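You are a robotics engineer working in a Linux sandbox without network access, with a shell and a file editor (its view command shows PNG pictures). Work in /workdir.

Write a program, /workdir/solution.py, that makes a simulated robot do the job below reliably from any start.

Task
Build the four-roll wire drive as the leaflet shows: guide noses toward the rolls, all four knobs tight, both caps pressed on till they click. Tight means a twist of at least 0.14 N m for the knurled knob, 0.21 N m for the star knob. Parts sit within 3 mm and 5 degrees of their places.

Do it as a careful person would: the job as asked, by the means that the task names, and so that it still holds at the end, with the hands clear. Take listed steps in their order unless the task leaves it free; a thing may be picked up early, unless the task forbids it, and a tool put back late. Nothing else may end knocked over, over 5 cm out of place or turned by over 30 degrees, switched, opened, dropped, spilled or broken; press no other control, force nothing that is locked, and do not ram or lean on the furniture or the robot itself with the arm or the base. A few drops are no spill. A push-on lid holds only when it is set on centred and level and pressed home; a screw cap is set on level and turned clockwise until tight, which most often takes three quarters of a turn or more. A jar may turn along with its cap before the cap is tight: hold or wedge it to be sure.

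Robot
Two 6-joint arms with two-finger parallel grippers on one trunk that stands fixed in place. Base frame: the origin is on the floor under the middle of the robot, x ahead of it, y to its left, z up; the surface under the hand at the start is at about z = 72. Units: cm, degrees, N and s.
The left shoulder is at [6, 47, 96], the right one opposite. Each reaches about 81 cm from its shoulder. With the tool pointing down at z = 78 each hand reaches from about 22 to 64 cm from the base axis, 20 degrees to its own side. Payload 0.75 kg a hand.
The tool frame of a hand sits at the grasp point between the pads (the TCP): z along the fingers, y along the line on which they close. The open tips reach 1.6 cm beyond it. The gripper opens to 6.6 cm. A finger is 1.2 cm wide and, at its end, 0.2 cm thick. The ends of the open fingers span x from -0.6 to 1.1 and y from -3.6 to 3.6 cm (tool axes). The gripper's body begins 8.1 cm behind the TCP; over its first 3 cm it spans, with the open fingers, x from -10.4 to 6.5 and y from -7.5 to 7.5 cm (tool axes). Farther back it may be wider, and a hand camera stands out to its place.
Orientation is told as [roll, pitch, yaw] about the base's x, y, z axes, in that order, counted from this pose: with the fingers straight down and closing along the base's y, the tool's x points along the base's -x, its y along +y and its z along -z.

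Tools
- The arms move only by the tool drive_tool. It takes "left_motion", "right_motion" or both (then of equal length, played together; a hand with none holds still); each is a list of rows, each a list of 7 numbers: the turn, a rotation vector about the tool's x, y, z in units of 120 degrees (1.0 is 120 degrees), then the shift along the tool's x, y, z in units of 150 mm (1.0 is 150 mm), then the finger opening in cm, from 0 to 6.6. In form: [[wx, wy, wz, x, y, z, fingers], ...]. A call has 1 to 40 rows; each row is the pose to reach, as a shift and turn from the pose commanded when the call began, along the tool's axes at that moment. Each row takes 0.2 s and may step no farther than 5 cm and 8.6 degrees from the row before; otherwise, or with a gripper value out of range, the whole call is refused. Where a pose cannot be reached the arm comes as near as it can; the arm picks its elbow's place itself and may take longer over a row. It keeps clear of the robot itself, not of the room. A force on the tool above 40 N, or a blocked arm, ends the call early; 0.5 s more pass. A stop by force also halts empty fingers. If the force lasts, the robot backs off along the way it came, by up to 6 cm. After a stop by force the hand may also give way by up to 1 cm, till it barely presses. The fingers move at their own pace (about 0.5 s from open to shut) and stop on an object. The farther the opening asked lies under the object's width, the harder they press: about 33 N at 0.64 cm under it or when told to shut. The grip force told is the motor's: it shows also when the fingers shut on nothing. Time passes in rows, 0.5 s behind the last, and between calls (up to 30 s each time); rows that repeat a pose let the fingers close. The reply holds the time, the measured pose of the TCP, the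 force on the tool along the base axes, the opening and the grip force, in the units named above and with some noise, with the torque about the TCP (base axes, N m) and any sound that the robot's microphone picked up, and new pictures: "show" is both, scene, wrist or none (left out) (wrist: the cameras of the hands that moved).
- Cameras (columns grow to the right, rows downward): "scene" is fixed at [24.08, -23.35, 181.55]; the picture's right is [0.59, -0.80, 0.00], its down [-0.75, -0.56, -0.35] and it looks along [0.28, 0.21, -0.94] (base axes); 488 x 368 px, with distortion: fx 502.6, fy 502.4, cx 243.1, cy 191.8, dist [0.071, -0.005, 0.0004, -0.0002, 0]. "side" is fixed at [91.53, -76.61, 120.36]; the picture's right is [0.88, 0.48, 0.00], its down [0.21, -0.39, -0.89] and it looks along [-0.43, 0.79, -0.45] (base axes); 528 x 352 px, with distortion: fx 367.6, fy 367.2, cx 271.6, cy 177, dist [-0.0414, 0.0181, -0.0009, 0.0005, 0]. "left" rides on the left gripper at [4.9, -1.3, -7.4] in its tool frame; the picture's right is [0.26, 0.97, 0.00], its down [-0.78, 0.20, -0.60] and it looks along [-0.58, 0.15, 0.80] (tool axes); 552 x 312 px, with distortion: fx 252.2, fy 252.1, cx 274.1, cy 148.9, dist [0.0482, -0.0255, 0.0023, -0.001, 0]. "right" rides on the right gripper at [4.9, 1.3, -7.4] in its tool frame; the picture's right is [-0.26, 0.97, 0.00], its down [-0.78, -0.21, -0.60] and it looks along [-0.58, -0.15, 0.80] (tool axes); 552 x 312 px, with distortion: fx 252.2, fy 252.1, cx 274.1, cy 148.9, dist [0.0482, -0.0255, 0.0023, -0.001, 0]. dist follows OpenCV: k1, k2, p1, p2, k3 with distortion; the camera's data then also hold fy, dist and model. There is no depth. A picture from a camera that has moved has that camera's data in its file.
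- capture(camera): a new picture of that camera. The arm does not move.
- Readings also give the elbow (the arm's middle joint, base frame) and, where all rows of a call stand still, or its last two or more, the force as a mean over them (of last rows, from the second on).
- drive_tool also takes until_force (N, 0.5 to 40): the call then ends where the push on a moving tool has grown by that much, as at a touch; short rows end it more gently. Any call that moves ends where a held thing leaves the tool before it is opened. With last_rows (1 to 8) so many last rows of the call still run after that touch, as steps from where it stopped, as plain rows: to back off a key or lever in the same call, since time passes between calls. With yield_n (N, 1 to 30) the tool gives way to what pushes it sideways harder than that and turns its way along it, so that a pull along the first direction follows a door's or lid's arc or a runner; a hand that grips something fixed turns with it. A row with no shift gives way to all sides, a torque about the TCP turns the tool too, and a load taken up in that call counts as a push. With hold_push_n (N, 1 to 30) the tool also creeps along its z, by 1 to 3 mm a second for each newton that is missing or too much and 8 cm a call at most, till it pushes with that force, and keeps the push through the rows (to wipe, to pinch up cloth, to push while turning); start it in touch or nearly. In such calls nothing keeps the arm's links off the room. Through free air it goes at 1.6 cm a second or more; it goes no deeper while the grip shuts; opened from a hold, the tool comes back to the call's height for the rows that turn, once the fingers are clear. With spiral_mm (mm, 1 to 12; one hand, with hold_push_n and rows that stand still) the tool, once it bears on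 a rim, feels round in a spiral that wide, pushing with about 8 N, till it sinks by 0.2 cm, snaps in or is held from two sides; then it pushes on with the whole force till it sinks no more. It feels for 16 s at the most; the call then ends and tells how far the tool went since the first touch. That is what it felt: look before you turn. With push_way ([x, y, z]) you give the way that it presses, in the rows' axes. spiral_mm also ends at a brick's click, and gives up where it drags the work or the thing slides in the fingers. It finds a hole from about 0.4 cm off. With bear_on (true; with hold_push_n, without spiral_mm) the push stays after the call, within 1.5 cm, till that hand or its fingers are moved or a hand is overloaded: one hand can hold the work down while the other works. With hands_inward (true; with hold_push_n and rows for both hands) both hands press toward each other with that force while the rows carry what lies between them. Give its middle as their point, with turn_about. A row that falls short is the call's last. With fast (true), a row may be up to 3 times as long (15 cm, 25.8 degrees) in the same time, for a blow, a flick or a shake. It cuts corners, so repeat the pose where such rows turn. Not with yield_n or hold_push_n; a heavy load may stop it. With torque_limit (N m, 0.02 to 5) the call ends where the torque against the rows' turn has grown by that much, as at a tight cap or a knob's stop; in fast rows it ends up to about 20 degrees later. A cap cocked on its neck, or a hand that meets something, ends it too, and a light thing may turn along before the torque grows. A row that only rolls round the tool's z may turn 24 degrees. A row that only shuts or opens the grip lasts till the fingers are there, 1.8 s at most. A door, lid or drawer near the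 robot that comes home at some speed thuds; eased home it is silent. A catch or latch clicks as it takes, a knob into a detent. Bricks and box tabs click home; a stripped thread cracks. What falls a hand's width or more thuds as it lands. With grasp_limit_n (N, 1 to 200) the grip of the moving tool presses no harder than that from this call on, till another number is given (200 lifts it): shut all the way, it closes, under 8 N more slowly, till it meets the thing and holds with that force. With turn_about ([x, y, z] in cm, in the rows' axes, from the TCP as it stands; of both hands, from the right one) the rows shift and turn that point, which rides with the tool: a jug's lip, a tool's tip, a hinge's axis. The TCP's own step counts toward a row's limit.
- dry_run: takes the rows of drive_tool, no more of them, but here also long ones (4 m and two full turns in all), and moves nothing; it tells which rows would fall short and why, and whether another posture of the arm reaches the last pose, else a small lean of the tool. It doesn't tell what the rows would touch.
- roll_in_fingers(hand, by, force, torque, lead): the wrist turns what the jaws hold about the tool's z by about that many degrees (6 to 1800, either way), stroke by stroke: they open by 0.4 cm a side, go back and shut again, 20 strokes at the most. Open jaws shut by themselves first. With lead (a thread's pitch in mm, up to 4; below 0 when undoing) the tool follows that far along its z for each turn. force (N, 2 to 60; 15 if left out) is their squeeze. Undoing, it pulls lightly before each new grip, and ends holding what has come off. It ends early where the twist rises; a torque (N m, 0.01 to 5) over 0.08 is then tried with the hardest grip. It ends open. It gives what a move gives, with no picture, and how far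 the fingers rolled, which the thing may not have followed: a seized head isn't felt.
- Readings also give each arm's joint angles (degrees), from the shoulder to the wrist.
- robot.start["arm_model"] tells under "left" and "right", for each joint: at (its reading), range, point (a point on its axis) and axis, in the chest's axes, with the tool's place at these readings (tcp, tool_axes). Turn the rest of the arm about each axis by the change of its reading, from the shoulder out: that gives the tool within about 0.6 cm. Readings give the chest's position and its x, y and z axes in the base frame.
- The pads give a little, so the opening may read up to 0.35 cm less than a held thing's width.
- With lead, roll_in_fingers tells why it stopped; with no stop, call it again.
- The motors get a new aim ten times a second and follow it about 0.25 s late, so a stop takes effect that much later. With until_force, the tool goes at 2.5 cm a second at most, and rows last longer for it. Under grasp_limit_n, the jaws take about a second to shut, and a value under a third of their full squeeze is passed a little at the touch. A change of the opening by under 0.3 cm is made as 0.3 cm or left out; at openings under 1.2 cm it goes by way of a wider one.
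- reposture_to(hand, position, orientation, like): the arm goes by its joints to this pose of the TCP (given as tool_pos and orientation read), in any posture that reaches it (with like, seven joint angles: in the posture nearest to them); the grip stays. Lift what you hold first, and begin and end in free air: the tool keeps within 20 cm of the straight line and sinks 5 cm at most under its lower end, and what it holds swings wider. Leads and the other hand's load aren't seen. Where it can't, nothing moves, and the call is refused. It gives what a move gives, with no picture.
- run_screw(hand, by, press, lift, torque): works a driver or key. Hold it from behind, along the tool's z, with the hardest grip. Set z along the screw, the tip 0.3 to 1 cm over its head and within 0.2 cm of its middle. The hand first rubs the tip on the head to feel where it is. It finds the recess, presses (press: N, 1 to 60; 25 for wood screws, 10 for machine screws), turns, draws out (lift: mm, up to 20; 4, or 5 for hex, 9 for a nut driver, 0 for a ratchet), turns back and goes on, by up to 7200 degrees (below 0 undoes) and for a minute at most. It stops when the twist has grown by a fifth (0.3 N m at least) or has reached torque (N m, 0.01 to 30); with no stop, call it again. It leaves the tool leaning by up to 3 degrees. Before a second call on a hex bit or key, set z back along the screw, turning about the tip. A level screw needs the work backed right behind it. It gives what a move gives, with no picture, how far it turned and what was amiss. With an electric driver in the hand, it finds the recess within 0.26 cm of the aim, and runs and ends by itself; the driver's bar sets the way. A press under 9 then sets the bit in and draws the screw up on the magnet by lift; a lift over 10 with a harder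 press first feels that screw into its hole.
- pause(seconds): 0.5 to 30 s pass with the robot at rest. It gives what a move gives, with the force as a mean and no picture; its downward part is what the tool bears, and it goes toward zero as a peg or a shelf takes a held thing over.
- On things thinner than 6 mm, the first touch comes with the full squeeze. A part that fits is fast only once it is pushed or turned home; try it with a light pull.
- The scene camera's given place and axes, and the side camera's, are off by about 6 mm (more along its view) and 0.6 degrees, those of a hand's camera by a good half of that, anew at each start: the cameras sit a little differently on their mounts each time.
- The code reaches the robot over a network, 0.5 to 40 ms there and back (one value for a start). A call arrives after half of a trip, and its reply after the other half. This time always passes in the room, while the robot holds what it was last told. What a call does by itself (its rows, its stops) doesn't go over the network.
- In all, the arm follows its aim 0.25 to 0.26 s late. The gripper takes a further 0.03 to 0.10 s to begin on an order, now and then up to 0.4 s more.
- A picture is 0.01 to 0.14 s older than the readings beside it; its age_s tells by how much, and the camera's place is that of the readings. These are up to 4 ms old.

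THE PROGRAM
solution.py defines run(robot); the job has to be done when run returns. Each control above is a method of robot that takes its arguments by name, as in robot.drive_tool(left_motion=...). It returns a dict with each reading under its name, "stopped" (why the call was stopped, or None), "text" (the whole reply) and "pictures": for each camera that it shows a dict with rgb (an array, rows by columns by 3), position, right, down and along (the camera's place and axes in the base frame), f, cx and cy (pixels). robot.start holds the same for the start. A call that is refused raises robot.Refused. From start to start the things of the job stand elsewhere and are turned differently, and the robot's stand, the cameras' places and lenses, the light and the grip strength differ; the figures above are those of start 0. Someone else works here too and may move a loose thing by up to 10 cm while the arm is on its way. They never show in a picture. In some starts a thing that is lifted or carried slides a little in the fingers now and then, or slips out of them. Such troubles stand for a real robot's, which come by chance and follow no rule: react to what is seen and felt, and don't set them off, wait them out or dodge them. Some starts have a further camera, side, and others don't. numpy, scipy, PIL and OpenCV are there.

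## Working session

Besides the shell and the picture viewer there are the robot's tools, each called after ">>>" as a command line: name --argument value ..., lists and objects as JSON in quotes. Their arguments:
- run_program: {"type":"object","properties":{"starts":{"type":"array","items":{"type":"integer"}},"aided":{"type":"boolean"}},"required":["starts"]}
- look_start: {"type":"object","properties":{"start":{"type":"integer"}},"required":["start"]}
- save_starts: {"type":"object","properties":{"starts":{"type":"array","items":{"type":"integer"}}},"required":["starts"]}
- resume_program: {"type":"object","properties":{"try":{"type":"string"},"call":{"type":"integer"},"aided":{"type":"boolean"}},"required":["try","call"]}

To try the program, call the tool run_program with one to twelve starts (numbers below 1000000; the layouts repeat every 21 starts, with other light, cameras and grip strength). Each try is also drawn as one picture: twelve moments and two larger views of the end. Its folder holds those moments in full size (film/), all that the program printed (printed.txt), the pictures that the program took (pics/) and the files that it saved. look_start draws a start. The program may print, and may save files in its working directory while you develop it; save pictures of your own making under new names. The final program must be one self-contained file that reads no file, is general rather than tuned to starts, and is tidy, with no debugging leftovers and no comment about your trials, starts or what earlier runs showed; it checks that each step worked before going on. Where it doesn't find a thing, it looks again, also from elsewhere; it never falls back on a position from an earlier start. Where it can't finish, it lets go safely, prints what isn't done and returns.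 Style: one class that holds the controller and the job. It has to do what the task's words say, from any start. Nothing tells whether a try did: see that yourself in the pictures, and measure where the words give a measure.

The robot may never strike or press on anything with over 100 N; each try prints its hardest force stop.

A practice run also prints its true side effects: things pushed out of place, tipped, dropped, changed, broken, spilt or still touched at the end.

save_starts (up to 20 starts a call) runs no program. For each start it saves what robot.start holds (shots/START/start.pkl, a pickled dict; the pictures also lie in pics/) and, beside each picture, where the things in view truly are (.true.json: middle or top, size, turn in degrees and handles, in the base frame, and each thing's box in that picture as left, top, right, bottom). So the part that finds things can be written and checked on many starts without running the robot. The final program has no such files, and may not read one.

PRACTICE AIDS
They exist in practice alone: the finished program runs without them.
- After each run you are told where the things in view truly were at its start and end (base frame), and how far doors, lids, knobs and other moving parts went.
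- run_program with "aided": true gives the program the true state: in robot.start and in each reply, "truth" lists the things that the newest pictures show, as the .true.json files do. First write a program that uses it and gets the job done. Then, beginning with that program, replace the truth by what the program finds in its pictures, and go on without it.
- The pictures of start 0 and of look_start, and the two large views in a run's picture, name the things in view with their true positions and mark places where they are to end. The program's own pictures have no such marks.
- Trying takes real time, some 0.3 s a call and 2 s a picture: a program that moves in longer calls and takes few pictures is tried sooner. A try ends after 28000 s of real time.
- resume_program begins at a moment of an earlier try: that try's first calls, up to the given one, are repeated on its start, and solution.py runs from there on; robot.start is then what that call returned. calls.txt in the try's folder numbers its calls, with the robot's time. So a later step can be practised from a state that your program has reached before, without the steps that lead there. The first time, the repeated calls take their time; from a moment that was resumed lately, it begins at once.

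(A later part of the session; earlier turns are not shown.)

```bash
cd /workdir && cat src/e_core.py
```

```text
# ---------------------------------------------------------------- the controller and the job

FRICTION = np.array([.28, .8, .27, .14, .08, .26]) * DEG
SAG = np.array([0, .025, .011, .031, .047, 0]) * DEG
GIVE = np.array([.4, .42, .8, .8, .8, .8]) * DEG  # of each joint, per N m
ARM_PRIOR = np.r_[np.array([1.2, .8, .8, 3, 3, 3]) * DEG, .8, .8, .4, spread((.3, .3, .6), .35)]
CALIBRATION_PRIOR = np.r_[3, 3, 3 * DEG, ARM_PRIOR, ARM_PRIOR]
CARRY_HEIGHT = TABLE + PLATE_HEIGHT + 7.5


class WireDrive:
    def __init__(self, robot):
        self.robot = robot
        self.reply = start = robot.start
        self.arms = [self.describe_arm(start, name, side) for name, side in (('left', 1), ('right', -1))]
        self.left, self.right = self.arms
        self.plate = self.plate_guess = self.leaflet = None
        self.parts = []
        self.last_places = []
        self.sounds = ''
        self.sightings = []
        self.calibration = np.zeros(len(CALIBRATION_PRIOR))

    @staticmethod
    def describe_arm(start, name, side):
        model = start['arm_model'][name]
        points = np.array(model['point'] + [model['tcp']])
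        upper, fore, hand = np.linalg.norm(points[[3, 5, 7]] - points[[1, 3, 5]], axis=1)
        arm = SimpleNamespace(name=name, side=side, shoulder=points[1] + start['chest position'],
                              links=(0, upper, fore, 0, 0, hand), offset=np.zeros(6), shift=np.zeros(3),
                              trim=np.zeros(6), way=np.zeros(6), friction=FRICTION.copy(), part=None, held=None,
                              parked=False, grip=start[name + '_width'], width=start[name + '_width'])
        tool, view = read_pose(start, name), make_view(start['pictures'][name])
        arm.lens = {key: getattr(view, key) for key in ('focal', 'centre', 'dist', 'size')}
        arm.q = inverse(arm, tool)
        arm.command = arm.q - WireDrive.sag(arm, arm.q)
        arm.mount = arm.nominal_mount = inv(tool) @ view.T
        return arm

    # ------------------------------------------------------------ moving

    @staticmethod
    def sag(arm, q):
        """How far the joints come to rest beyond their command under the hand's weight."""
        T, J = forward(arm, q, True)
        return -SAG * (J[:3].T + np.cross(J[3:].T, -10 * T[:3, 2]))[:, 2]

    @staticmethod
    def tool(arm):
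        return tool_at(arm, arm.q)

    def note(self, reply):
        self.reply = reply
        self.sounds += str(reply.get('heard') or '')
        for arm in self.arms:
            arm.q = inverse(arm, read_pose(reply, arm.name))
            arm.width = reply[arm.name + '_width']
            if arm.part:
                arm.part.T = self.tool(arm) @ arm.held

    def send(self, arm, commands, grips=None, **options):
        """Play joint commands as drive_tool rows; False if the robot cut them short."""
        grips = [arm.grip] * len(commands) if grips is None else grips
        rows, last = [], arm.command
        for q, grip in zip(commands, grips):
            sweep = np.abs(forward(arm, last, True)[1] @ (q - last))
            n = int(max(np.linalg.norm(sweep[:3]) / 3.5, np.linalg.norm(sweep[3:]) / (7 * DEG),
                        np.abs(q - last).max() / (9 * DEG))) + 1
            rows += [(last + (q - last) * (i + 1) / n, grip) for i in range(n)]
            last = q
        while rows:
            batch, rows = rows[:40], rows[40:]
            origin = forward(arm, arm.command)
            motion = [[*map(float, np.roll(gap(origin, forward(arm, q)), 3) / np.repeat([120 * DEG, 15], 3)),
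                       float(np.clip(grip, 0, 6.6))] for q, grip in batch]
            extra = {key: value for key, value in options.items() if key != 'show' or not rows}
            self.note(self.robot.drive_tool(**{arm.name + '_motion': motion}, **extra))
            arm.command, arm.grip = batch[-1]
            cut = self.reply['stopped'] or 'out of reach' in self.reply['text'] or 'hold_push_n' in options
            if cut:
                arm.command, arm.way, arm.trim = arm.q - self.sag(arm, arm.q), np.zeros(6), np.zeros(6)
            if arm.part and arm.width < .4:
                part, arm.part = arm.part, None
                self.forget(part)
                raise RuntimeError('it slipped out of the fingers')
            if cut:
                return False
        return True

    def aim(self, arm, q, way):
        """Command that brings the joints to the readings q when they arrive going that way."""
        return q - self.sag(arm, q) + arm.friction * way + arm.trim

    def follow(self, arm, path, grips=None, rest=0, **options):
        """Go through joint readings, leading each joint by its friction."""
        last, commands = arm.q, []
        for q in path:
            moving = np.abs(q - last) > .06 * DEG
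            arm.way = np.where(moving, np.sign(q - last), arm.way)
            last = np.where(moving, q, last)
            commands.append(self.aim(arm, q, arm.way))
        if grips is not None:
            grips = list(np.broadcast_to(grips, len(path))) + [np.ravel(grips)[-1]] * rest
        return self.send(arm, commands + commands[-1:] * rest, grips, **options)

    @staticmethod
    def straight(arm, start, goal, stride=1.):
        """Joint readings along a straight, eased line."""
        d = gap(start, goal)
        n = int(1.5 * max(np.linalg.norm(d[:3]) / stride, np.linalg.norm(d[3:]) / (5 * DEG))) + 1
        return [joints_for(arm, blend(start, goal, t)) for t in ease(n)]

    @staticmethod
    def curved(arm, start, goal):
        """Eased line in joint space, which keeps the wrist from folding, raised wherever it would dip."""
        ends = tool_at(arm, start), tool_at(arm, goal)
        n = int(1.5 * max(np.linalg.norm(gap(*ends)[:3]) / 3.3, np.abs(goal - start).max() / (8 * DEG))) + 2
        path = []
        for t in ease(n):
            q = start + (goal - start) * t
            p = tool_at(arm, q)[:3, 3]
            dip = max(0, ends[0][2, 3] * (1 - t) + ends[1][2, 3] * t - p[2])
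            path.append(q - np.eye(6)[1] * dip / np.linalg.norm((p - arm.shoulder)[:2]))
        return path

    @staticmethod
    def learn(arm, path):
        """After a free move: book the miss of the joints that ran to the end on the command and on their friction."""
        miss = (arm.q - path[-1] - arm.trim).clip(-DEG, DEG)
        miss *= (path[-1] - path[max(-len(path), -5)]) * arm.way > .5 * DEG
        arm.command = arm.command + .2 * miss
        arm.friction = (arm.friction - .1 * miss * arm.way).clip(.3 * FRICTION, 2 * FRICTION)

    def glide(self, arm, goal, stride=1., free=True, **options):
        path = self.straight(arm, self.tool(arm), goal, stride)
        done = self.follow(arm, path, **options)
        if done and free:
            self.learn(arm, path)
        return done

    def travel(self, arm, goal, height=CARRY_HEIGHT, **options):
        """Up, across at a safe height and down."""
        start, arm.parked = self.tool(arm), False
        top = [lifted(T, max(0, height - T[2, 3])) for T in (start, goal)]
        path = self.straight(arm, start, top[0], 2.) if top[0][2, 3] > start[2, 3] + .3 else [arm.q]
        path += self.curved(arm, path[-1], joints_for(arm, top[1]))
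        if top[1][2, 3] > goal[2, 3]:
            path += self.straight(arm, top[1], goal, 2.)
        arm.trim = np.zeros(6)
        done = self.follow(arm, path, **options)
        if done:
            self.learn(arm, path)
        return done

    def reach(self, arm, goal, **options):
        """Go straight to a pose where the way is clear, else over the top; a blocked hand rises and tries again."""
        way = [blend(self.tool(arm), goal, t) for t in np.linspace(.1, .9, 9)]
        near = np.linalg.norm(gap(way[0], way[-1])[:3]) < 12 and np.abs(joints_for(arm, goal) - arm.q).max() < 60 * DEG
        if arm.part is None and near and self.clearance(arm, way, 6.6, self.obstacles()).min() > .3:
            done = self.glide(arm, goal, 2., **options)
        else:
            done = self.travel(arm, goal, **options)
        if not done and not self.travel(arm, goal, CARRY_HEIGHT + 4, **options):
            raise RuntimeError('the hand was stopped on its way')

    def hover(self, arm, goal, point, slack, tries=4):
        """Come down on a pose, each time from the same side of every joint, till a tool point is within the slack."""
        q = joints_for(arm, goal)
        above = joints_for(arm, lifted(goal, .8)) - q
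        arm.way = np.where(np.abs(above) > .05 * DEG, -np.sign(above), 1)
        back = above - arm.way * (2 * arm.friction + np.array([.2, 0, .2, .3, .3, .3]) * DEG)
        for attempt in range(tries):
            command = self.aim(arm, q, arm.way)
            self.send(arm, [command + back * t for t in (1, 1, .6, .3, 0, 0)])
            miss = apply(self.tool(arm), point) - apply(goal, point)
            say('   hover', miss)
            if np.hypot(*miss[:2]) < slack:
                break
            if attempt < tries - 1:
                arm.trim = arm.trim - (arm.q - q) * 1 / (attempt + 1.6)
        return miss

    def slide(self, arm, start, goal, n=4, sway=None, **options):
        """Shift the command as from one pose to another. Only idle joints and those that sway change their lead."""
        q = joints_for(arm, start)
        path = np.array([joints_for(arm, blend(start, goal, t)) for t in np.arange(1, n + 1) / n]) - q
        ways = np.tile(arm.way + np.sign(path[-1]) * (arm.way == 0) * (np.abs(path[-1]) > .05 * DEG), (n, 1))
        if sway is not None:
            path[:, 3:5] += sway
            ways[:, 3:5] = np.sign(np.diff(path[:, 3:5], axis=0, prepend=0))
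        commands, arm.way = arm.command + path + arm.friction * (ways - arm.way), ways[-1]
        return self.send(arm, commands, **options)

    def fingers(self, arm, opening, **options):
        return self.send(arm, [arm.command] * 2, [opening] * 2, **options)

    def park(self, arm):
        if not arm.parked:
            self.travel(arm, pose((27, 38 * arm.side, 96), hand_axes(-10 * DEG * arm.side, 0)), 88.)
        arm.parked = True

    def other(self, arm):
        return self.right if arm is self.left else self.left

    def make_room(self, arm):
        self.park(self.other(arm))

    # ------------------------------------------------------------ looking

    def look(self, arm, picture=None):
        """The hand camera's picture at its calibrated pose, with the fingers marked as blocking."""
        picture = picture or (self.reply.get('pictures') or {}).get(arm.name)
        if picture is None:
            picture = self.robot.capture(camera=arm.name)['pictures'][arm.name]
        view = make_view(picture)
        view.arm, view.opening = arm, arm.width
        view.q = inverse(arm, view.T @ inv(arm.nominal_mount))
        view.tool = tool_at(arm, view.q)
        view.T = view.tool @ arm.mount
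        view.blockers = self.finger_solids(view.tool, arm.width)
        view.blockers += self.finger_solids(self.tool(self.other(arm)), self.other(arm).width)
        view.free = ~paint(view, [apply(view.tool, hull) for hull in finger_hulls(arm.width, .2)])
        return view

    @staticmethod
    def finger_solids(tool, opening, grow=.08):
        return [ConvexHull(apply(tool, hull)).equations for hull in finger_hulls(opening, grow)]

    def fixtures(self, grow=0.):
        """The plate's body and the leaflet as convex solids."""
        solids = [block_planes(block, self.plate, grow) for block in PLATE_BLOCKS[:2]]
        return solids if self.leaflet is None else solids + [block_planes(LEAFLET_BLOCK, self.leaflet, grow + .5)]

    def solids(self, subject=None):
        """All known things but the subject, as convex solids."""
        solids = [block_planes(block, part.T, .04) for part in self.parts if part is not subject
                  for block in KINDS[part.kind].blocks]
        return solids if subject is None else solids + [solid @ inv(self.plate) for solid in PLATE_SOLIDS]

    def among(self, view, subject=None):
        """The view with all known things but its subject as further blockers."""
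        return SimpleNamespace(**{**vars(view), 'blockers': view.blockers + self.solids(subject)})

    def set_calibration(self, x):
        self.calibration = x
        self.plate = pose((*x[:2], 0)) @ self.plate_guess @ flat(0, 0, 0, x[2])
        for arm, own in zip(self.arms, x[3:].reshape(2, -1)):
            arm.offset, arm.shift, arm.mount = own[:6], own[6:9], arm.nominal_mount @ step(own[9:])

    def calibrate(self):
        """Joint offsets, arm bases, camera mounts and plate pose that explain all sightings."""
        def residuals(x):
            self.set_calibration(x)
            out = [x / CALIBRATION_PRIOR]
            for arm, q, seen, rows in self.sightings:
                expected = inv(arm.mount)
                if q is not None:
                    expected = expected @ inv(tool_at(arm, q)) @ self.plate
                r = rows[:, :6] @ gap(seen, expected) - rows[:, 6]
                out.append(r / (1 + r @ r / 100) ** .25)
            return np.hstack(out)
        self.set_calibration(least_squares(residuals, self.calibration, x_scale=CALIBRATION_PRIOR, max_nfev=15).x)

    def sight_fingers(self, views):
        """Find the open fingers in the brightest pixels of several views, in which they alone stay dark."""
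        arm, model = views[0].arm, finger_model(views[0].opening)
        view = SimpleNamespace(**{**vars(views[0]), 'T': arm.mount, 'blockers': [], 'free': np.ones_like(views[0].free),
                                  'light': np.max([v.light for v in views], 0),
                                  'rgb': np.max([v.rgb for v in views], 0)})
        vars(view).pop('field', None)
        guesses = [pose(arm.mount[:3, 2] * depth) for depth in np.arange(-1.4, 1.5, .2)]
        fit = best_fit([fit_pose([view], model, T, spread(.5, .6), (6, 4, 3, 2))
                        for T in search_pose(view, model, guesses, 30)[:4]])
        say('fingers', fit.share, sh(fit.T))
        if fit.share > .8:
            self.sightings.append((arm, None, inv(view.T) @ fit.T, condense(fit, np.diag(spread(.01, .1)))))
            self.calibrate()

    def sight_plate(self, view, doubt):
        """Find the plate in a view whose pose may be off by `doubt` degrees."""
        along, guesses = view.T[:3, 2], []
        middle = view.T[:3, 3] + 15 * along
        for roll in np.arange(-(doubt // 2), doubt // 2 + 1) * 2 * DEG:
            for depth in ((-1.6, 0, 1.6) if doubt > 4 else (-.7, 0, .7) if doubt > 1 else (0,)):
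                guesses.append(step(np.r_[middle + depth * along, roll * along]) @ pose(-middle) @ self.plate)
        fit = best_fit([fit_pose([view], plate_model, T, spread(2, 5), (6, 4, 3, 2))
                        for T in search_pose(view, plate_model, guesses, int(8 * doubt))[:4]])
        say('plate', view.arm.name, round(fit.share, 2), fit.count)
        if fit.share < .7 or fit.count < 90:
            return False
        eye = apply(inv(fit.T), view.T[:3, 3])
        errors = np.c_[np.diag(spread(.02, .1)), np.r_[eye * np.linalg.norm(eye) * 2e-4, 0, 0, 0]]
        self.sightings.append((view.arm, view.q, inv(view.T) @ fit.T, condense(fit, errors)))
        self.calibrate()
        return True

    # ------------------------------------------------------------ finding the plate

    @staticmethod
    def viewpoint(arm, target, heading, tilt, distance):
        """Tool pose whose camera sees the target between and beyond the fingers."""
        R = hand_axes(heading, tilt)
        return pose(target - R @ (arm.mount[:3, 3] * (1, 0, 1) + distance * np.array([-.5, 0, .87])), R)

    @staticmethod
    def bearing(arm, point):
        return np.arctan2(point[1] - arm.shoulder[1], point[0] - arm.shoulder[0])

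    def guess_plate(self):
        """Rough place of the plate from the scene camera: the patch of its size that is greyer than the table."""
        view = make_view(self.robot.capture(camera='scene')['pictures']['scene'])
        xs, ys = np.arange(25, 85, .25), np.arange(-40, 40, .25)
        grid = np.stack([*np.meshgrid(xs, ys, indexing='ij'), np.full((len(xs), len(ys)), TABLE + PLATE_HEIGHT)], -1)
        image = np.log(sample(cv2.GaussianBlur(view.rgb, (0, 0), .6), project(view, grid)).clip(0) + 8)
        blue = image[..., 2] - image[..., :2].mean(2)
        grey = np.float32(np.abs(blue - np.median(blue[in_frame(view, grid)]) - .25) < .13) * in_frame(view, grid)
        score = 2 * cv2.blur(grey, (83, 75)) - cv2.blur(grey, (99, 91))
        i, j = np.unravel_index(score.argmax(), score.shape)
        return flat(xs[i] - PLATE_OUTLINE[:, 0].mean(), ys[j], TABLE + PLATE_HEIGHT)

    def calibrate_arm(self, arm):
        middle, found, views = apply(self.plate, (1, 0, 0)), 0, []
        for turn, tilt, distance in ((-25, 12, 24), (-45, 22, 17), (0, 0, 36), (32, 10, 30), (30, 33, 17),
                                     (0, 18, 16), (-15, 8, 30), (15, 20, 22), (-35, 15, 20), (0, 10, 25)):
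            heading = self.bearing(arm, middle) - turn * DEG * arm.side
            poses = [self.viewpoint(arm, middle, heading, (tilt + extra) * DEG, distance) for extra in range(0, 25, 3)]
            poses = [T for T in poses if reach_margin(joints_for(arm, T)) > 5 and T[2, 3] > middle[2] + 6]
            if not poses:
                continue
            self.travel(arm, poses[0], 0., rest=2, show='wrist')
            views.append(self.look(arm))
            found += self.sight_plate(views[-1], 8 if found == 0 else 4 if found < 3 else 2)
            if found == 6:
                break
        self.sight_fingers(views)
        return views if found >= 4 else []

    def set_up(self):
        """Find the plate, calibrate both arms on it and find the leaflet."""
        for _ in range(2):
            for arm in self.arms:
                self.park(arm)
            self.plate_guess, self.sightings, views = self.guess_plate(), [], []
            self.set_calibration(np.zeros(len(CALIBRATION_PRIOR)))
            for arm in self.arms:
                self.make_room(arm)
                views.append(self.calibrate_arm(arm))
            if all(views):
                views = sum(views, [])
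                for view in views:
                    view.T = tool_at(view.arm, view.q) @ view.arm.mount
                self.leaflet = find_leaflet(views)
                return True
        return False
```

```bash
cd /workdir && cat src/c_shape.py && cat t62.py && sed -n 258,268p src/g_job.py
```

```text
# ---------------------------------------------------------------- shapes
# Plate frame: on its top face at the middle pocket, x away from the robot. A part's frame lies at the
# middle of its underside (under the axle for a pressure arm), turned like the plate when assembled.
# A block is an upright box with rounded corners: x, y, half length, half width, radius, bottom, top.

PLATE_HEIGHT = 5.42
PLATE_OUTLINE = rectangle(9.44, 10.44, x=2.01)
POCKETS = (8., 0., -8.)
LANES = (3.6, -3.6)
MOTOR_X, SHAFT_X, AXLE_X, PIN_X, STUD_X = -3.744, -2., 2.06, 5.62, 8.82
POSTS = [(x, y, r, z0, z1) for y in LANES for x, r, z0, z1 in (
    (SHAFT_X, .5, 0, 2.22), (SHAFT_X, .27, 2.22, 3.13), (PIN_X, .3, 0, 1.36), (STUD_X, .35, 0, 2.1))]
FACES = ((0, -1), (1, -1), (0, 1), (1, 1))


def disc(r, z0, z1, x=0., y=0.):
    return x, y, 0, 0, r, z0, z1


PLATE_BLOCKS = ([(2, 0, 9.5, 10.5, 0, -PLATE_HEIGHT, 0), (2, 0, 9.5, 11.5, 0, -PLATE_HEIGHT, .2 - PLATE_HEIGHT),
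                 disc(.47, 0, 1.4, MOTOR_X)] + [(0, y, .92, 1.44, 0, 0, .5) for y in POCKETS]
                + [disc(r, z0, z1, x, y) for x, y, r, z0, z1 in POSTS])
LEAFLET_BLOCK, LEAFLET_LEAN = (6, 0, 6, 21.3, 0, 0, 30), 30 * DEG
GUIDES = ('inlet', 'middle', 'outlet')
NOSE = {'inlet': -1, 'middle': 0, 'outlet': 1}
GUIDE_BLOCK = (0, 0, .6, 1.1, 0, 0, 2.6)


def kind(blocks, width, low, period, entry):
    """width: across the grip; low: how far above the underside the fingertips stay; period: of its symmetry;
    entry: how far above its seat it first meets its post or pocket."""
    return SimpleNamespace(blocks=blocks, width=width, low=low, period=period * DEG, entry=entry,
                           height=max(block[6] for block in blocks))


KINDS = {
    'inlet': kind([GUIDE_BLOCK, (0, -1.6, 0, .5, .35, 1.2, 2.)], 1.2, 1., 360, .5),
    'middle': kind([GUIDE_BLOCK], 1.2, 1., 180, .5),
    'outlet': kind([GUIDE_BLOCK, (0, 1.6, 0, .5, .35, 1.2, 2.)], 1.2, 1., 360, .5),
    'pinion': kind([disc(1.8, 0, 1.)], 3.5, .2, 60, 1.4),
    'gear': kind([disc(2.2, 0, 1.)], 4.3, .2, 0, 3.13),
    'drive': kind([disc(2., 0, 1.2)], 4., .25, 0, 2.13),
    'knurl': kind([disc(1.3, 0, 1.4)], 2.6, .3, 0, .93),
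    'arm': kind([(3.44, 0, 4.55, 1.1, 0, 0, 1.), disc(.5, 1., 2.1), disc(.35, 2.1, 3.)], 1., 1.2, 360, 2.1),
    'star': kind([disc(1.65, .9, 2.), disc(.95, 0, .9)], 3.2, .8, 0, 1.1),
    'press': kind([disc(2., 0, 1.2)], 4., .25, 0, 2.),
    'cap': kind([disc(.9, 0, 1.4)], 1.8, .3, 0, .8)}

NAMES = {'inlet': 'inlet guide', 'middle': 'middle guide', 'outlet': 'outlet guide', 'pinion': 'motor pinion',
         'gear': 'drive gear', 'drive': 'drive roll', 'knurl': 'knurled knob', 'arm': 'pressure arm',
         'star': 'star knob', 'press': 'pressure roll', 'cap': 'axle cap'}

# Knobs: the height at which one rests on its thread, the pitch, and the twist that counts as tight.
THREADS = {'knurl': (.68, .1, .14), 'star': (.8, .125, .21)}
CAP_REST = .2

# The leaflet's steps in their order: the part and its place on the plate.
STEPS = ([(name, (0, y, 0)) for name, y in zip(GUIDES, POCKETS)] + [('pinion', (MOTOR_X, 0, 0))]
         + [(name, (x, y, z)) for name, x, z in (
             ('gear', SHAFT_X, 0), ('drive', SHAFT_X, 1.), ('knurl', SHAFT_X, 2.2), ('arm', AXLE_X, 0),
             ('star', STUD_X, 1.), ('press', AXLE_X, 1.), ('cap', AXLE_X, 2.2)) for y in LANES])


def block_planes(block, T, grow=0.):
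    x, y, a, b, r, z0, z1 = block
    outline = rectangle(a + r, b + r, x, y) if a + b else circle(r, 12, x, y)
    return prism(outline, z0, z1, -grow) @ inv(T)


def middle_of(name):
    return np.array([*KINDS[name].blocks[0][:2], 0.])


def turned(name, T, angle):
    """A part's pose after a turn about its middle."""
    return T @ flat(*middle_of(name), angle) @ pose(-middle_of(name))


def distance(X, block):
    """Signed distance of points from a block."""
    x, y, a, b, r, z0, z1 = block
    u, v = np.abs(X[..., 0] - x) - a, np.abs(X[..., 1] - y) - b
    side = np.hypot(u.clip(0), v.clip(0)) + np.minimum(np.maximum(u, v), 0) - r
    over = np.maximum(z0 - X[..., 2], X[..., 2] - z1)
    return np.hypot(side.clip(0), over.clip(0)) + np.minimum(np.maximum(side, over), 0)


PLATE_SOLIDS = ([prism(PLATE_OUTLINE, -.92, -.11), prism(circle(.47, 6, MOTOR_X), 0, 1.336, .02)]
                + [prism(circle(r, 16, x, y), z0, z1, .02) for x, y, r, z0, z1 in POSTS]
                + [prism(wall, 0, .51, .04) for y in POCKETS for sign in (-1, 1)
                   for wall in (rectangle(.142, 1.44, sign * .782, y), rectangle(.925, .152, 0, y + sign * 1.288))])


def plate_model(eye):
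    E = []
    for i, (axis, sign) in enumerate(FACES):
        a, b = PLATE_OUTLINE[i - 1], PLATE_OUTLINE[i]
        z = -.875 if (eye[axis] - a[axis]) * sign > 0 else -.09
        E.append(line((*a, z), (*b, z), 14))
    for y in POCKETS:
        outer, inner = rectangle(.925, 1.44, y=y), rectangle(.64, 1.135, y=y)
        for i, (axis, sign) in enumerate(FACES):
            facing = (eye[axis] - outer[i, axis]) * sign / np.linalg.norm(eye - (0, y, 0))
            if abs(facing) > .25:
                wall = outer if facing > 0 else inner
                E += [line((*wall[i - 1], z), (*wall[i], z), 4 - i % 2, dark) for z, dark in ((0, UP), (.51, -UP))]
    for x, y, r, z0, z1 in POSTS:
        near, plain = np.arctan2(eye[1] - y, eye[0] - x), int(x != STUD_X)
        E.append(flanks(r, z0, z1, 4, eye, x, y))
        if z0 == 0:
            E.append(arc(r, 0, 3, near, 1, x, y, up=plain))
        E.append(arc(r, z1 - .03, 3, near, 1, x, y, up=-1) if r > .4 else
                 arc(r - .07, z1, 3, near + np.pi, .9, x, y, up=plain))
    foot, top = circle(.47, 6, MOTOR_X), circle(.345, 6, MOTOR_X)
    for i in range(6):
        E += [line((*foot[i - 1], 0), (*foot[i], 0), 1), line((*top[i - 1], 1.39), (*top[i], 1.39), 1),
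              line((*foot[i], 0), (*foot[i], 1.29), 3)]
    return np.vstack(E), PLATE_SOLIDS


def box_edges(eye, outline, z0, z1, counts):
    facing = [(eye[axis] - outline[i, axis]) * sign / np.linalg.norm(eye - (*outline[i], z1))
              for i, (axis, sign) in enumerate(FACES)]
    E = []
    for i in range(4):
        E.append(line((*outline[i - 1], z1), (*outline[i], z1), counts[i % 2]))
        if facing[i] > .12:
            E.append(line((*outline[i - 1], z0), (*outline[i], z0), counts[i % 2]))
        if max(facing[i], facing[(i + 1) % 4]) > .12:
            E.append(line((*outline[i], z0), (*outline[i], z1), counts[2]))
    return E


def polygon(outline, z, n=1, inward=0):
    return np.vstack([line((*a, z), (*b, z), n, (*(-inward * (a + b)), 0))
                      for a, b in zip(np.roll(outline, 1, 0), outline)])


def part_edges(name, eye):
    near, solids = np.arctan2(eye[1], eye[0]), []
    if name in ('pinion', 'gear'):
        r, bore = (1.8, polygon(circle(.478, 6), .97, 4, 1)) if name == 'pinion' else (2.2, arc(.517, .97, 24, out=-1))
        E = [bore, flanks(r + .08, 0, .97, 5, eye)]
        if np.linalg.norm(eye) > 14:  # from here on the teeth blur into a rim
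            E += [arc(r, .97, 20, near + np.pi, 1.5), arc(r, 0, 16, near, 1.3)]
    elif name == 'drive':
        E = [arc(.517, 1.19, 20, out=-1), arc(1.677, 1.19, 32, out=-1), arc(1.935, 1.19, 24),
             arc(2.01, .04, 12, near, 1.3), flanks(2., 0, 1.19, 4, eye)]
    elif name == 'press':
        E = [arc(.517, 1.17, 24, out=-1), arc(1.94, 1.17, 36), arc(1.99, .02, 10, near, 1.2),
             flanks(1.95, 0, 1.17, 3, eye)]
    elif name == 'knurl':
        E = [arc(.312, 1.38, 16, out=-1), arc(1.21, 1.38, 28), arc(1.25, 0, 12, near, 1.2),
             flanks(1.3, 0, 1.38, 4, eye)]
    elif name == 'cap':
        E = [arc(.897, 1.22, 12, near, 1.6), arc(.897, 1.22, 8, near + np.pi, 1.2), arc(.895, .01, 12, near, 1.3),
             flanks(.895, 0, 1.22, 5, eye)]
    elif name == 'star':
        lobes = circle(1, 48) * (1.579 + .115 * np.cos(np.arange(48) * np.pi / 4))[:, None]
        under = polygon(lobes, .9)
        E = [arc(.387, 2., 14, out=-1), arc(.56, 2., 20, out=1), polygon(lobes, 1.91), arc(.936, 0, 6, near, 1),
             under[under[:, :2] @ (np.cos(near), np.sin(near)) > .5]]
        solids = [prism(circle(1.48), .9, 1.8, .1)]
    elif name == 'arm':
        E = box_edges(eye, rectangle(4.53, 1.085, 3.44), 0, .99, (4, 12, 1))
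        E += [arc(.345, .99, 12, x=PIN_X - AXLE_X, out=-1), arc(.446, .99, 12, x=STUD_X - AXLE_X, out=-1),
              flanks(.49, .99, 2.09, 4, eye), arc(.49, .99, 6, near, 1.2), flanks(.354, 2.09, 2.84, 3, eye),
              arc(.284, 2.94, 4, near + np.pi, 1)]
        solids = [prism(circle(.49), .99, 2.09), prism(circle(.354), 2.09, 2.94)]
    else:
        outline, nose = rectangle(.59, 1.1), NOSE[name]
        E, solids = box_edges(eye, outline, .01, 2.55, (7, 4, 7)), [prism(outline, 0, 2.55, .05)]
        end = np.sign(eye[1])
        if end != nose and abs(eye[1]) - 1.1 > .4 * np.linalg.norm(eye) and np.linalg.norm(eye) < 14:
            E.append(arc(.1, 1.1 * end, 8, y=1.6, out=-1)[:, [0, 2, 1, 3, 5, 4, 6, 8, 7]])  # the wire's hole
        if nose:
            across = np.cross((0, 1, 0), eye - (0, 0, 1.6))
            across /= np.linalg.norm(across)
            E += [line((0, nose * 1.1, 1.6) + side * .5 * across, (0, nose * 2.4, 1.6) + side * .21 * across, 6)
                  for side in (-1, 1)]
    return np.vstack(E), solids


def part_model(name):
    return lambda eye: part_edges(name, eye)


# Cross-sections of a finger along the tool's z: z, far x, near x, inner y, outer y (from the pad's plane).
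FINGER = np.array([[1.6, -.19, .77, 0, .32], [-1.7, -1.33, 1.47, .28, 1.64],
                   [-4.3, -2.7, 2.9, .5, 3.2], [-8., -2.9, 2.9, .5, 4.2]])


def finger_model(opening):
    E = []
    for side in (-1, 1):
        for a, b, n, dark in (((-.189, -.005, 1.6), (-1.915, .454, -3.4), 14, (1, 1, 0)),
                              ((-.189, -.005, 1.6), (.772, -.005, 1.6), 6, (0, 1, 0)),
                              ((.772, .339, 1.6), (1.468, 1.642, -1.7), 14, (-1, -1, 0))):
            a, b = np.add([a, b], (0, opening / 2, 0)) * (1, side, 1)
            E.append(line(a, b, n, np.multiply(dark, (1, side, 1))))
    return lambda eye: (np.vstack(E), [])


def finger_hulls(opening, grow=0.):
    """Corner points of the convex pieces of both fingers, in the tool frame."""
    return [np.array([(x, side * (opening / 2 + y), z + grow) for z, far, near, inner, outer in FINGER[i:i + 2]
                      for x in (far - grow, near + grow) for y in (inner + .1 - grow, outer + grow)])
            for side in (-1, 1) for i in range(2)]


def hand_points(opening, side):
    """Points on the fingers and on the gripper's body, in the tool frame, and the margin that each wants."""
    fingers = []
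    for z in (1.6, 1.2, .7, .1, -.7, -1.7, -3, -4.3, -6):
        far, near, inner, outer = (np.interp(-z, -FINGER[:, 0], column) for column in FINGER[:, 1:].T)
        fingers += [(x, s * (opening / 2 + y), z) for x in np.linspace(far, near, 4) for y in (inner, outer)
                    for s in (-1, 1)]
    body = [np.stack(np.meshgrid(*ticks), -1).reshape(-1, 3) for ticks in (
        ((-3, 0, 3), np.linspace(-7.5, 7.5, 9), (-8.1, -11)),
        ((-10.4, -8, -5.5), (-2.5, 0, 2.5), (-8.1, -11)),
        ((3.8, 6.5), np.array([-1.5, 0, 1.5]) - 1.3 * side, (-6.7, -8.5, -11)),
        ((-3.5, 3.5), (-3.5, 0, 3.5), (-14, -18, -22)))]
    points = np.vstack([fingers, *body])
    return points, np.interp(-points[:, 2], (-1.6, 8), (0, .5))


def grasp(name, heading, tilt):
    """Tool pose in a part's frame that holds it at the fingertips, whose lowest corner lies near its axis,
    and the width between the pads. A guide may also be taken from end to end."""
    R, behind = hand_axes(heading, tilt), np.interp(tilt / DEG, (0, 15, 30, 48), (.48, .25, .05, -.15))
    corner = np.array([-behind * np.cos(heading), -behind * np.sin(heading), KINDS[name].low])
    width = KINDS[name].width
    if name in GUIDES and abs(np.cos(heading)) > .7:
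        corner[1] += .65 * NOSE[name]
        width = 2.2 + 1.3 * abs(NOSE[name])
    return pose(corner - R @ (FINGER[0, 2], 0, FINGER[0, 0]), R), width
from dev import *
def ridge(view,name,T,end):
    eye=apply(inv(T),view.T[:3,3]);across=np.cross((0,1,0),eye-(0,0,1.6));across/=np.linalg.norm(across)
    axis=np.array([(0,end*y,1.6) for y in np.linspace(1.5,2.25,6)])
    X=axis+np.array([-.58,0,.58])[:,None,None]*across
    Xw=apply(T,X);u=project(view,Xw)
    body=grown(silhouette(view,[GUIDE_BLOCK],T),1)
    ok=in_frame(view,Xw).all(0)&~hidden(Xw.reshape(-1,3),view.T[:3,3],view.blockers).reshape(3,-1).any(0)&~sample(np.uint8(body),u,cv2.INTER_NEAREST).any(0)
    c=np.log(sample(cv2.GaussianBlur(view.rgb,(0,0),.8),u).clip(0)+8)
    a,b=c[1]-c[0],c[1]-c[2]
    r=np.sqrt(np.maximum((a*b).sum(1),0))
    return (np.median(r[ok]) if ok.any() else np.nan),ok.sum()
rows=[]
for s in (0,1,2,3,4,6,7,8,9,10,11,12):
    run=f'021_start{s}';L=loadlog(run);W=restore(run);out=[]
    for i,e in enumerate(L[:-1]):
        if not e[3] or not any(k in (e[2].get('pictures') or {}) for k in('left','right')): continue
        n=e[3]['note'].split()
        if len(n)<2 or n[1] not in('inlet','outlet') or n[0] not in('pick','release','over'): continue
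        name=n[1];W.set_calibration(e[3]['cal']);v=getview(W,L,i)
        j=i
        while 'truth' not in L[j][2] or not [t for t in L[j][2]['truth'] if KIND[t['name']]==name]: j-=1
        t=[t for t in L[j][2]['truth'] if KIND[t['name']]==name][0]
        k=i+1
        while L[k][0]=='capture' or L[k][1].get('show') and n[0]!='pick': k+=1
        Ts=[T for kk,T in L[k][3]['parts'] if kk==name]
        if not Ts or t['tilt']>8 or np.linalg.norm(v.T[:3,3]-Ts[0][:3,3])>32: continue
        T=Ts[0];W.parts=[SimpleNamespace(kind=kk,T=TT) for kk,TT in L[k][3]['parts'] if kk!=name];v.blockers=v.blockers[:4]+W.solids()
        if n[0]!='pick': v=W.anchor.__func__(SimpleNamespace(among=lambda v:v,plate=W.plate),v) if 0 else v
        end=NOSE[name]*(1 if abs(wrap(yaw_of(T)-(t['yaw']+90)*DEG))<1.5 else -1)
        a,b=ridge(v,name,T,end),ridge(v,name,T,-end);out.append(f"{i}{name[0]}{n[0][0]} {a[0]:.2f}/{a[1]} {b[0]:.2f}/{b[1]}".replace('nan','-').replace('0.','.'))
    print(s,' | '.join(out[:16]))
            if height < depth + .1 or before - height < .15:
                return height

    def relax(self, arm):
        """Take the load off an arm whose part bears on something."""
        arm.way = np.zeros(6)
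        self.send(arm, [self.aim(arm, arm.q, 0)] * 2)

    def let_go(self, arm, T):
        """Open as wide as there is room and rise, leaving the part at the pose T."""
        self.relax(arm)
```

```bash
cd /workdir && cat src/b_vis.py src/d_spot.py
```

```text
# ---------------------------------------------------------------- pictures and edge fitting
# An edge model is an array of rows: a point, the edge's direction, and the way to its darker side.

def make_view(picture, T=None):
    if T is None:
        u, _, v = np.linalg.svd(np.transpose([picture['right'], picture['down'], picture['along']]))
        T = pose(picture['position'], u @ v)
    rgb = np.asarray(picture['rgb'], np.float32)
    return SimpleNamespace(
        T=T, rgb=rgb, light=cv2.GaussianBlur((rgb / 255) ** 2.2, (0, 0), .6), size=np.array(rgb.shape[1::-1]),
        focal=np.array([picture['f'], picture.get('fy', picture['f'])]),
        centre=np.array([picture['cx'], picture['cy']]),
        dist=np.array(picture.get('dist', [0] * 5), float), blockers=[], free=np.ones(rgb.shape[:2], bool))


def project(view, X):
    Y = (np.asarray(X, float) - view.T[:3, 3]) @ view.T[:3, :3]
    z = np.maximum(Y[..., 2], .05)
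    x, y, k = Y[..., 0] / z, Y[..., 1] / z, view.dist
    r = np.minimum(x * x + y * y, 2.2)
    d = 1 + r * (k[0] + r * (k[1] + r * k[4]))
    return np.stack([x * d + 2 * k[2] * x * y + k[3] * (r + 2 * x * x),
                     y * d + 2 * k[3] * x * y + k[2] * (r + 2 * y * y)], -1) * view.focal + view.centre


def rays(view, pixels):
    K = np.array([[view.focal[0], 0, view.centre[0]], [0, view.focal[1], view.centre[1]], [0, 0, 1]])
    n = cv2.undistortPoints(np.array(pixels, float).reshape(-1, 1, 2), K, view.dist).reshape(-1, 2)
    d = np.c_[n, np.ones(len(n))] @ view.T[:3, :3].T
    return d / np.linalg.norm(d, axis=1)[:, None]


def sample(image, pixels, how=cv2.INTER_CUBIC):
    m = pixels.astype(np.float32)
    return cv2.remap(image, m[..., 0], m[..., 1], how, borderMode=cv2.BORDER_REPLICATE)


def in_frame(view, X, margin=3):
    u = project(view, X)
    ahead = (X - view.T[:3, 3]) @ view.T[:3, 2] > 1
    return ahead & (u > margin).all(-1) & (u < view.size - 1 - margin).all(-1)


def hidden(X, eye, solids):
    """Which points lie behind one of the convex solids (rows of outward planes) as seen from the eye."""
    out = np.zeros(len(X), bool)
    for S in solids:
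        a, b = (eye - X) @ S[:, :3].T, -S[:, 3] - X @ S[:, :3].T
        t = b / np.where(np.abs(a) < 1e-9, 1e-9, a)
        out |= np.maximum(np.where(a < 0, t, -1).max(1), 0) < np.minimum(np.where(a >= 0, t, 2).min(1), 1)
    return out


def circle(r, n=16, x=0., y=0., start=0.):
    a = start + np.arange(n) * 2 * np.pi / n
    return np.c_[x + r * np.cos(a), y + r * np.sin(a)]


def rectangle(a, b, x=0., y=0.):
    return np.array([[x - a, y - b], [x + a, y - b], [x + a, y + b], [x - a, y + b]])


def prism(outline, z0, z1, shrink=.03):
    e = np.roll(outline, -1, 0) - outline
    n = np.c_[e[:, 1], -e[:, 0]] / np.linalg.norm(e, axis=1)[:, None]
    sides = np.c_[n, np.zeros(len(n)), shrink - (n * outline).sum(1)]
    return np.vstack([sides, [0, 0, 1, shrink - z1], [0, 0, -1, z0 + shrink]])


def line(a, b, n, dark=(0, 0, 0)):
    a, b = np.array(a, float), np.array(b, float)
    t = (.1 + .8 * (np.arange(n) + .5) / n)[:, None]
    return np.c_[a + (b - a) * t, np.tile(np.r_[(b - a) / np.linalg.norm(b - a), dark], (n, 1))]


def arc(r, z, n, middle=0., half=np.pi, x=0., y=0., out=0, up=0):
    a = middle + half * (2 * (np.arange(n) + .5) / n - 1)
    c, s, o = np.cos(a), np.sin(a), np.ones(n)
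    return np.c_[x + r * c, y + r * s, z * o, -s, c, 0 * o, out * c, out * s, up * o]


def flanks(r, z0, z1, n, eye, x=0., y=0., out=0):
    """The two outlines of an upright cylinder."""
    a = np.arctan2(eye[1] - y, eye[0] - x)
    h = np.arccos(min(1, r / np.hypot(eye[0] - x, eye[1] - y)))
    ways = [np.array([np.cos(b), np.sin(b), 0]) for b in (a - h, a + h)]
    return np.vstack([line((x, y, z0) + r * w, (x, y, z1) + r * w, n, out * w) for w in ways])


def visible_edges(view, model, T):
    """Model edges that the view can see, in the model's frame."""
    eye = apply(inv(T), view.T[:3, 3])
    E, solids = model(eye)
    X = apply(T, E[:, :3])
    return E[in_frame(view, X) & ~hidden(E[:, :3], eye, solids) & ~hidden(X, view.T[:3, 3], view.blockers)]


def edge_pixels(view, E, T):
    u = project(view, apply(T, E[:, :3]))
    t = project(view, apply(T, E[:, :3] + .01 * E[:, 3:6])) - u
    t /= np.linalg.norm(t, axis=1)[:, None] + 1e-12
    return u, t, np.c_[t[:, 1], -t[:, 0]]


def match_edges(view, E, T, reach):
    """For each model edge: the nearest picture edge across it, the normal, and whether there is one."""
    u, t, n = edge_pixels(view, E, T)
    s = np.arange(-reach - 1, reach + 1.01, .5)
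    P = sum(sample(view.light, u[:, None] + n[:, None] * s[:, None] + t[:, None] * k) for k in (-1, 0, 1)) / 3
    d, s = P[:, 2:] - P[:, :-2], s[1:-1]
    g = np.linalg.norm(d, axis=2)
    contrast = (g / (np.linalg.norm(P[:, 1:-1], axis=2) + .04))[:, 1:-1]
    darker = ((project(view, apply(T, E[:, :3] + .01 * E[:, 6:9])) - u) * n).sum(1)
    peak = (g[:, 1:-1] >= g[:, 2:]) & (g[:, 1:-1] > g[:, :-2]) & (contrast > .026)
    peak &= d[:, 1:-1].sum(2) * np.sign(darker)[:, None] <= 0
    score = np.where(peak, np.sqrt(contrast) * np.exp(-.5 * (s[1:-1] / (.6 * reach)) ** 2), 0)
    i, k, found = score.argmax(1) + 1, np.arange(len(u)), score.max(1) > 0
    a, b, c = g[k, i - 1], g[k, i], g[k, i + 1]
    offset = s[i] + .25 * (a - c) / np.minimum(a - 2 * b + c, -1e-9)
    return u + n * (offset * found)[:, None], n, found


def fit_pose(views, model, T, sigma, reaches=(4, 3, 2), prior=None):
    """Pose that puts a model's edges on those of the pictures. The prior's spread is given along the model's axes,
    or as a matrix whose columns are its independent errors."""
    prior, weight = T if prior is None else prior, np.linalg.inv(np.diag(sigma) if np.ndim(sigma) == 1 else sigma)
    nudges = [step(k * 1e-4) for k in np.eye(6)]
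    fit = SimpleNamespace(T=T, share=0., count=0, rows=np.zeros((1, 7)))
    for reach in reaches:
        matches = [(v, E, *match_edges(v, E, T, reach))
                   for v in views for E in [visible_edges(v, model, T)] if len(E)]
        if not matches:
            return fit
        found = np.hstack([m[4] for m in matches])
        blur = np.hstack([14 / ((apply(T, E[:, :3]) - v.T[:3, 3]) @ v.T[:3, 2]) for v, E, *_ in matches]).clip(1)
        for _ in range(3):
            across = [np.hstack([((project(v, apply(M, E[:, :3])) - u) * n).sum(1) for v, E, u, n, _ in matches])
                      for M in [T] + [T @ N for N in nudges]]
            e, J = -across[0], (np.array(across[1:]) - across[0]).T / 1e-4
            w = np.sqrt(found / (1 + (e / blur / (.25 * reach)) ** 2)) / (.5 * blur)
            A = np.vstack([J * w[:, None], weight])
            d = np.linalg.lstsq(A, np.r_[e * w, weight @ gap(T, prior)], rcond=None)[0]
            T, e = T @ step(d), e - J @ d
    good = np.split(found & (np.abs(e) < .9 * blur), np.cumsum([len(m[1]) for m in matches])[:-1])
    return SimpleNamespace(T=T, share=min((g.sum() + 1) / (len(g) + 2) for g in good), count=len(e),
                           rows=np.c_[J, e] * w[:, None])


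def edge_field(view):
    """Edge directions of a picture as doubled angles, weighted by a saturating strength."""
    if not hasattr(view, 'field'):
        image = cv2.GaussianBlur(view.rgb, (0, 0), 1.)
        scale = 8 * (np.linalg.norm(image, axis=2, keepdims=True) + 40)
        gx, gy = cv2.Sobel(image, cv2.CV_32F, 1, 0) / scale, cv2.Sobel(image, cv2.CV_32F, 0, 1) / scale
        xx, xy, yy = (gx * gx).sum(2), (gx * gy).sum(2), (gy * gy).sum(2)
        m = np.sqrt(xx + yy) + 1e-6
        view.field = np.dstack([xx - yy, 2 * xy]) * (view.free / (m + .02) / m)[..., None].astype(np.float32)
    return view.field


def best_shift(view, E, T, reach):
    """Picture shift that lays most model edges on picture edges, and its score."""
    u, _, n = edge_pixels(view, E, T)
    field = np.pad(edge_field(view), ((reach, reach), (reach, reach), (0, 0)))
    w = 2 * reach + 1
    score = np.zeros((w, w), np.float32)
    for (x, y), (nx, ny) in zip(np.round(u).astype(int), n):
        score += field[y:y + w, x:x + w] @ np.float32([nx * nx - ny * ny, 2 * nx * ny])
    row, column = np.unravel_index(score.argmax(), score.shape)
    return np.array([column, row]) - reach, score.max() / (len(u) + 10)


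def search_pose(view, model, guesses, reach):
    """The guessed poses, each swung about the camera onto the picture's edges, best first."""
    eye, ranked = view.T[:3, 3], []
    for T in guesses:
        E = visible_edges(view, model, T)
        if len(E) >= 10:
            shift, score = best_shift(view, E, T, reach)
            u = project(view, apply(T, E[:, :3])).mean(0)
            swing = step(np.r_[eye, np.cross(*rays(view, [u, u + shift]))]) @ pose(-eye)
            ranked.append((score, swing @ T))
    return [T for _, T in sorted(ranked, key=lambda entry: -entry[0])]


def best_fit(fits):
    return max(fits, key=lambda fit: fit.share, default=SimpleNamespace(T=np.eye(4), share=0., count=0))


def condense(fit, errors):
    """A fit as seven-column rows [A | b] with cost |A d - b|, loosened by the model's own errors (columns)."""
    rows = np.linalg.qr(fit.rows, mode='r')[:6]
    A = rows[:, :6] @ errors
    return np.linalg.solve(np.linalg.cholesky(np.eye(len(rows)) + A @ A.T), rows)


def spread(shift, turn):
    return np.r_[np.broadcast_to(shift, 3), np.broadcast_to(turn, 3) * DEG]


# ---------------------------------------------------------------- colours and silhouettes
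# A tone is a colour relative to the table around it: redness, blueness and brightness, as logarithms.

TONES = {'inlet': (-.04, .1, .35), 'middle': (-.59, -.28, -.5), 'outlet': (.17, -.62, -.75),
         'pinion': (.23, -.74, -.55), 'gear': (-.04, .14, -.75), 'drive': (1., -.01, -.48), 'knurl': (.11, -1.02, -.15),
         'arm': (-.6, .6, -.35), 'star': (-.01, .07, -.8), 'press': (-.05, .11, .25), 'cap': (.44, -.38, -.2)}
TONE_SPREAD = np.array([.12, .22, .3])
FAMILIES = (('inlet', 'press'), ('gear', 'star'), ('outlet', 'pinion', 'knurl', 'cap'), ('middle',), ('drive',), ('arm',))


def corners(block):
    x, y, a, b, r, z0, z1 = block
    outline = rectangle(a + r, b + r, x, y) if a + b else circle(r, 20, x, y)
    return np.array([(*point, z) for point in outline for z in (z0, z1)])


def paint(view, hulls):
    """Mask of the pixels that convex bodies cover; each is given by its corner points."""
    mask = np.zeros(view.rgb.shape[:2], np.uint8)
    for hull in hulls:
        if ((hull - view.T[:3, 3]) @ view.T[:3, 2]).min() > .3:
            cv2.fillConvexPoly(mask, cv2.convexHull((project(view, hull) * 8).astype(np.int32)), 1, shift=3)
    return mask > 0


def silhouette(view, blocks, T):
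    return paint(view, [apply(T, corners(block)) for block in blocks])


def grown(mask, pixels):
    return cv2.dilate(np.uint8(mask), cv2.getStructuringElement(cv2.MORPH_ELLIPSE, (2 * pixels + 1,) * 2)) > 0


def on_level(view, pixels, z):
    way, eye = rays(view, pixels), view.T[:3, 3]
    return eye + way * ((z - eye[2]) / np.minimum(way[:, 2], -.01))[:, None]


def read_tones(view):
    """Give a view the tone of each pixel, the open pixels over the table, and those that are not table."""
    image = np.log(cv2.GaussianBlur(view.rgb, (0, 0), .8) + 6)
    tone = np.dstack([image[..., 0] - image[..., 1], image[..., 2] - image[..., 1], image.mean(2)])
    small, size = tone[::4, ::4], tuple(map(int, view.size))
    X = on_level(view, np.stack(np.meshgrid(*[np.arange(0, n, 4) for n in size]), -1), TABLE)
    x, y = X[:, :2].T.reshape(2, *small.shape[:2])
    covered = hidden(X, view.T[:3, 3], view.blockers).reshape(x.shape) | (x < 20) | (x > 84) | (np.abs(y) > 62)
    view.open = view.free & ~grown(cv2.resize(np.float32(covered), size) > .5, 3)
    bare = view.open[::4, ::4] & (x > 26) & (x < 72) & (np.abs(y) < 50)
    table = np.median(small[bare] if bare.any() else small.reshape(-1, 3), 0)
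    for sigma, slack in ((12, (.06, .1, .5)), (5, (.03, .05, .15))):
        w = np.float32(bare & (np.abs(small - table) < slack).all(2))[..., None]
        table = (cv2.GaussianBlur(small * w, (0, 0), sigma) + .01 * table) / (cv2.GaussianBlur(w, (0, 0), sigma)[..., None] + .01)
    view.tone = tone - cv2.resize(np.float32(table), size)
    red, blue, bright = view.tone.transpose(2, 0, 1)
    view.thing = view.open & ((blue > .055) | (blue < -.3) | (np.abs(red) > .2) | ((bright < -.55) & (blue > -.02)))


def patches(view):
    """Patches of one family of colours: the family, the middle pixel and the area in square centimetres."""
    misfit = [np.min([np.linalg.norm((view.tone - TONES[name]) / TONE_SPREAD, axis=2) for name in family], 0)
              for family in FAMILIES]
    nearest = np.argmin(misfit, 0)
    for i, family in enumerate(FAMILIES):
        mask = cv2.morphologyEx(np.uint8(view.thing & (nearest == i)), cv2.MORPH_OPEN, np.ones((4, 4), np.uint8))
        _, _, stats, middles = cv2.connectedComponentsWithStats(mask)
        for pixels, middle in zip(stats[1:, 4], middles[1:]):
            way = on_level(view, middle, TABLE + 1)[0] - view.T[:3, 3]
            yield family, middle, pixels * (way @ view.T[:3, 2]) ** 3 / np.linalg.norm(way) / view.focal.prod()


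def likeness(view, name, T):
    """How well a part at a pose explains the picture (0 to 1), and the share of it that is in open view."""
    body = silhouette(view, KINDS[name].blocks, T)
    seen, ring = body & view.open, grown(body, 5) & ~grown(body, 1) & view.open
    if seen.sum() < 20 or not ring.any():
        return 0., 0.
    misfit = np.linalg.norm((view.tone[seen] - TONES[name]) / TONE_SPREAD, axis=1)
    colour = np.exp(-np.percentile(misfit, 25) ** 2 / 8)
    whole = in_frame(view, apply(T, np.vstack([corners(block) for block in KINDS[name].blocks]))).mean()
    return colour * view.thing[seen].mean() ** 2 * (1 - view.thing[ring].mean()) ** 2, whole * seen.sum() / body.sum()


def spot_parts(view):
    """The parts that stand on the table in a view with tones: score, kind and pose."""
    found = []
    for family, middle, area in patches(view):
        options = []
        for name in family:
            shape, model = KINDS[name], part_model(name)
            inner = np.mean(corners(shape.blocks[0]), 0) + (0, .2 * NOSE.get(name, 0), 0)
            place = on_level(view, middle, TABLE + inner[2])[0]
            guesses = [pose(place) @ flat(0, 0, 0, turn) @ pose(-inner)
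                       for turn in np.arange(0, shape.period if shape.period > 2 else .1, 12 * DEG)]
            way = place - view.T[:3, 3]
            full = silhouette(view, shape.blocks, guesses[0]).sum() * (way @ view.T[:3, 2]) ** 3 / np.linalg.norm(way)
            if not .25 < area * view.focal.prod() / (full + 1) < 1.7:
                continue
            starts = [flat(*on_level(view, project(view, T[:3, 3]), TABLE)[0], yaw_of(T))
                      for T in search_pose(view, model, guesses, 14 if name == 'arm' else 7)[:3]]
            for T in starts + [turned(name, T, np.pi) for T in starts if shape.period > 4]:
                fit = fit_pose([view], model, T, spread((1, 1, .05), (.3, .3, 8)), (4, 2))
                like, seen = likeness(view, name, fit.T)
                options.append((like * seen * fit.share, name, flat(*fit.T[:2, 3], TABLE, yaw_of(fit.T))))
        if options:
            found.append(max(options, key=lambda option: option[0]))
    return found


def find_leaflet(views):
    """Pose of the leaning leaflet: the plane on which the views agree, and its stretch with the most print."""
    details = [np.tanh(8 * (cv2.GaussianBlur(grey, (0, 0), 1.5) - cv2.GaussianBlur(grey, (0, 0), 4)))
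               for view in views for grey in [np.log(view.rgb.mean(2) + 8)]]
    y, z = np.meshgrid(np.arange(-50, 50, .5), np.arange(2, 18, .5))

    def agreement(x, yaw):
        T = flat(x, 0, TABLE, yaw * DEG) @ pose(R=about(1, LEAFLET_LEAN))
        X = apply(T, np.dstack([0 * y, y, z]))
        seen = np.array([in_frame(v, X) * sample(np.float32(v.free), project(v, X), cv2.INTER_NEAREST) for v in views])
        g, n = seen * [sample(d, project(v, X), cv2.INTER_LINEAR) for d, v in zip(details, views)], seen.sum(0)
        columns = ((g.sum(0) ** 2 - (g * g).sum(0)) / np.maximum(n * (n - 1), 6)).mean(0)
        stretches = np.convolve(columns, np.ones(85) / 85, 'same')
        return stretches.max(), x, yaw, T @ pose((0, y[0, stretches.argmax()], 0))

    best = max(agreement(x, yaw) for x in range(64, 82) for yaw in range(-15, 16, 5))
    best = max(agreement(best[1] + x, best[2] + yaw) for x in (-.5, 0, .5) for yaw in (-3, -1.5, 0, 1.5, 3))
    say('leaflet', best[:3], best[3][:2, 3])
    return best[3] if best[0] > .06 else None
```

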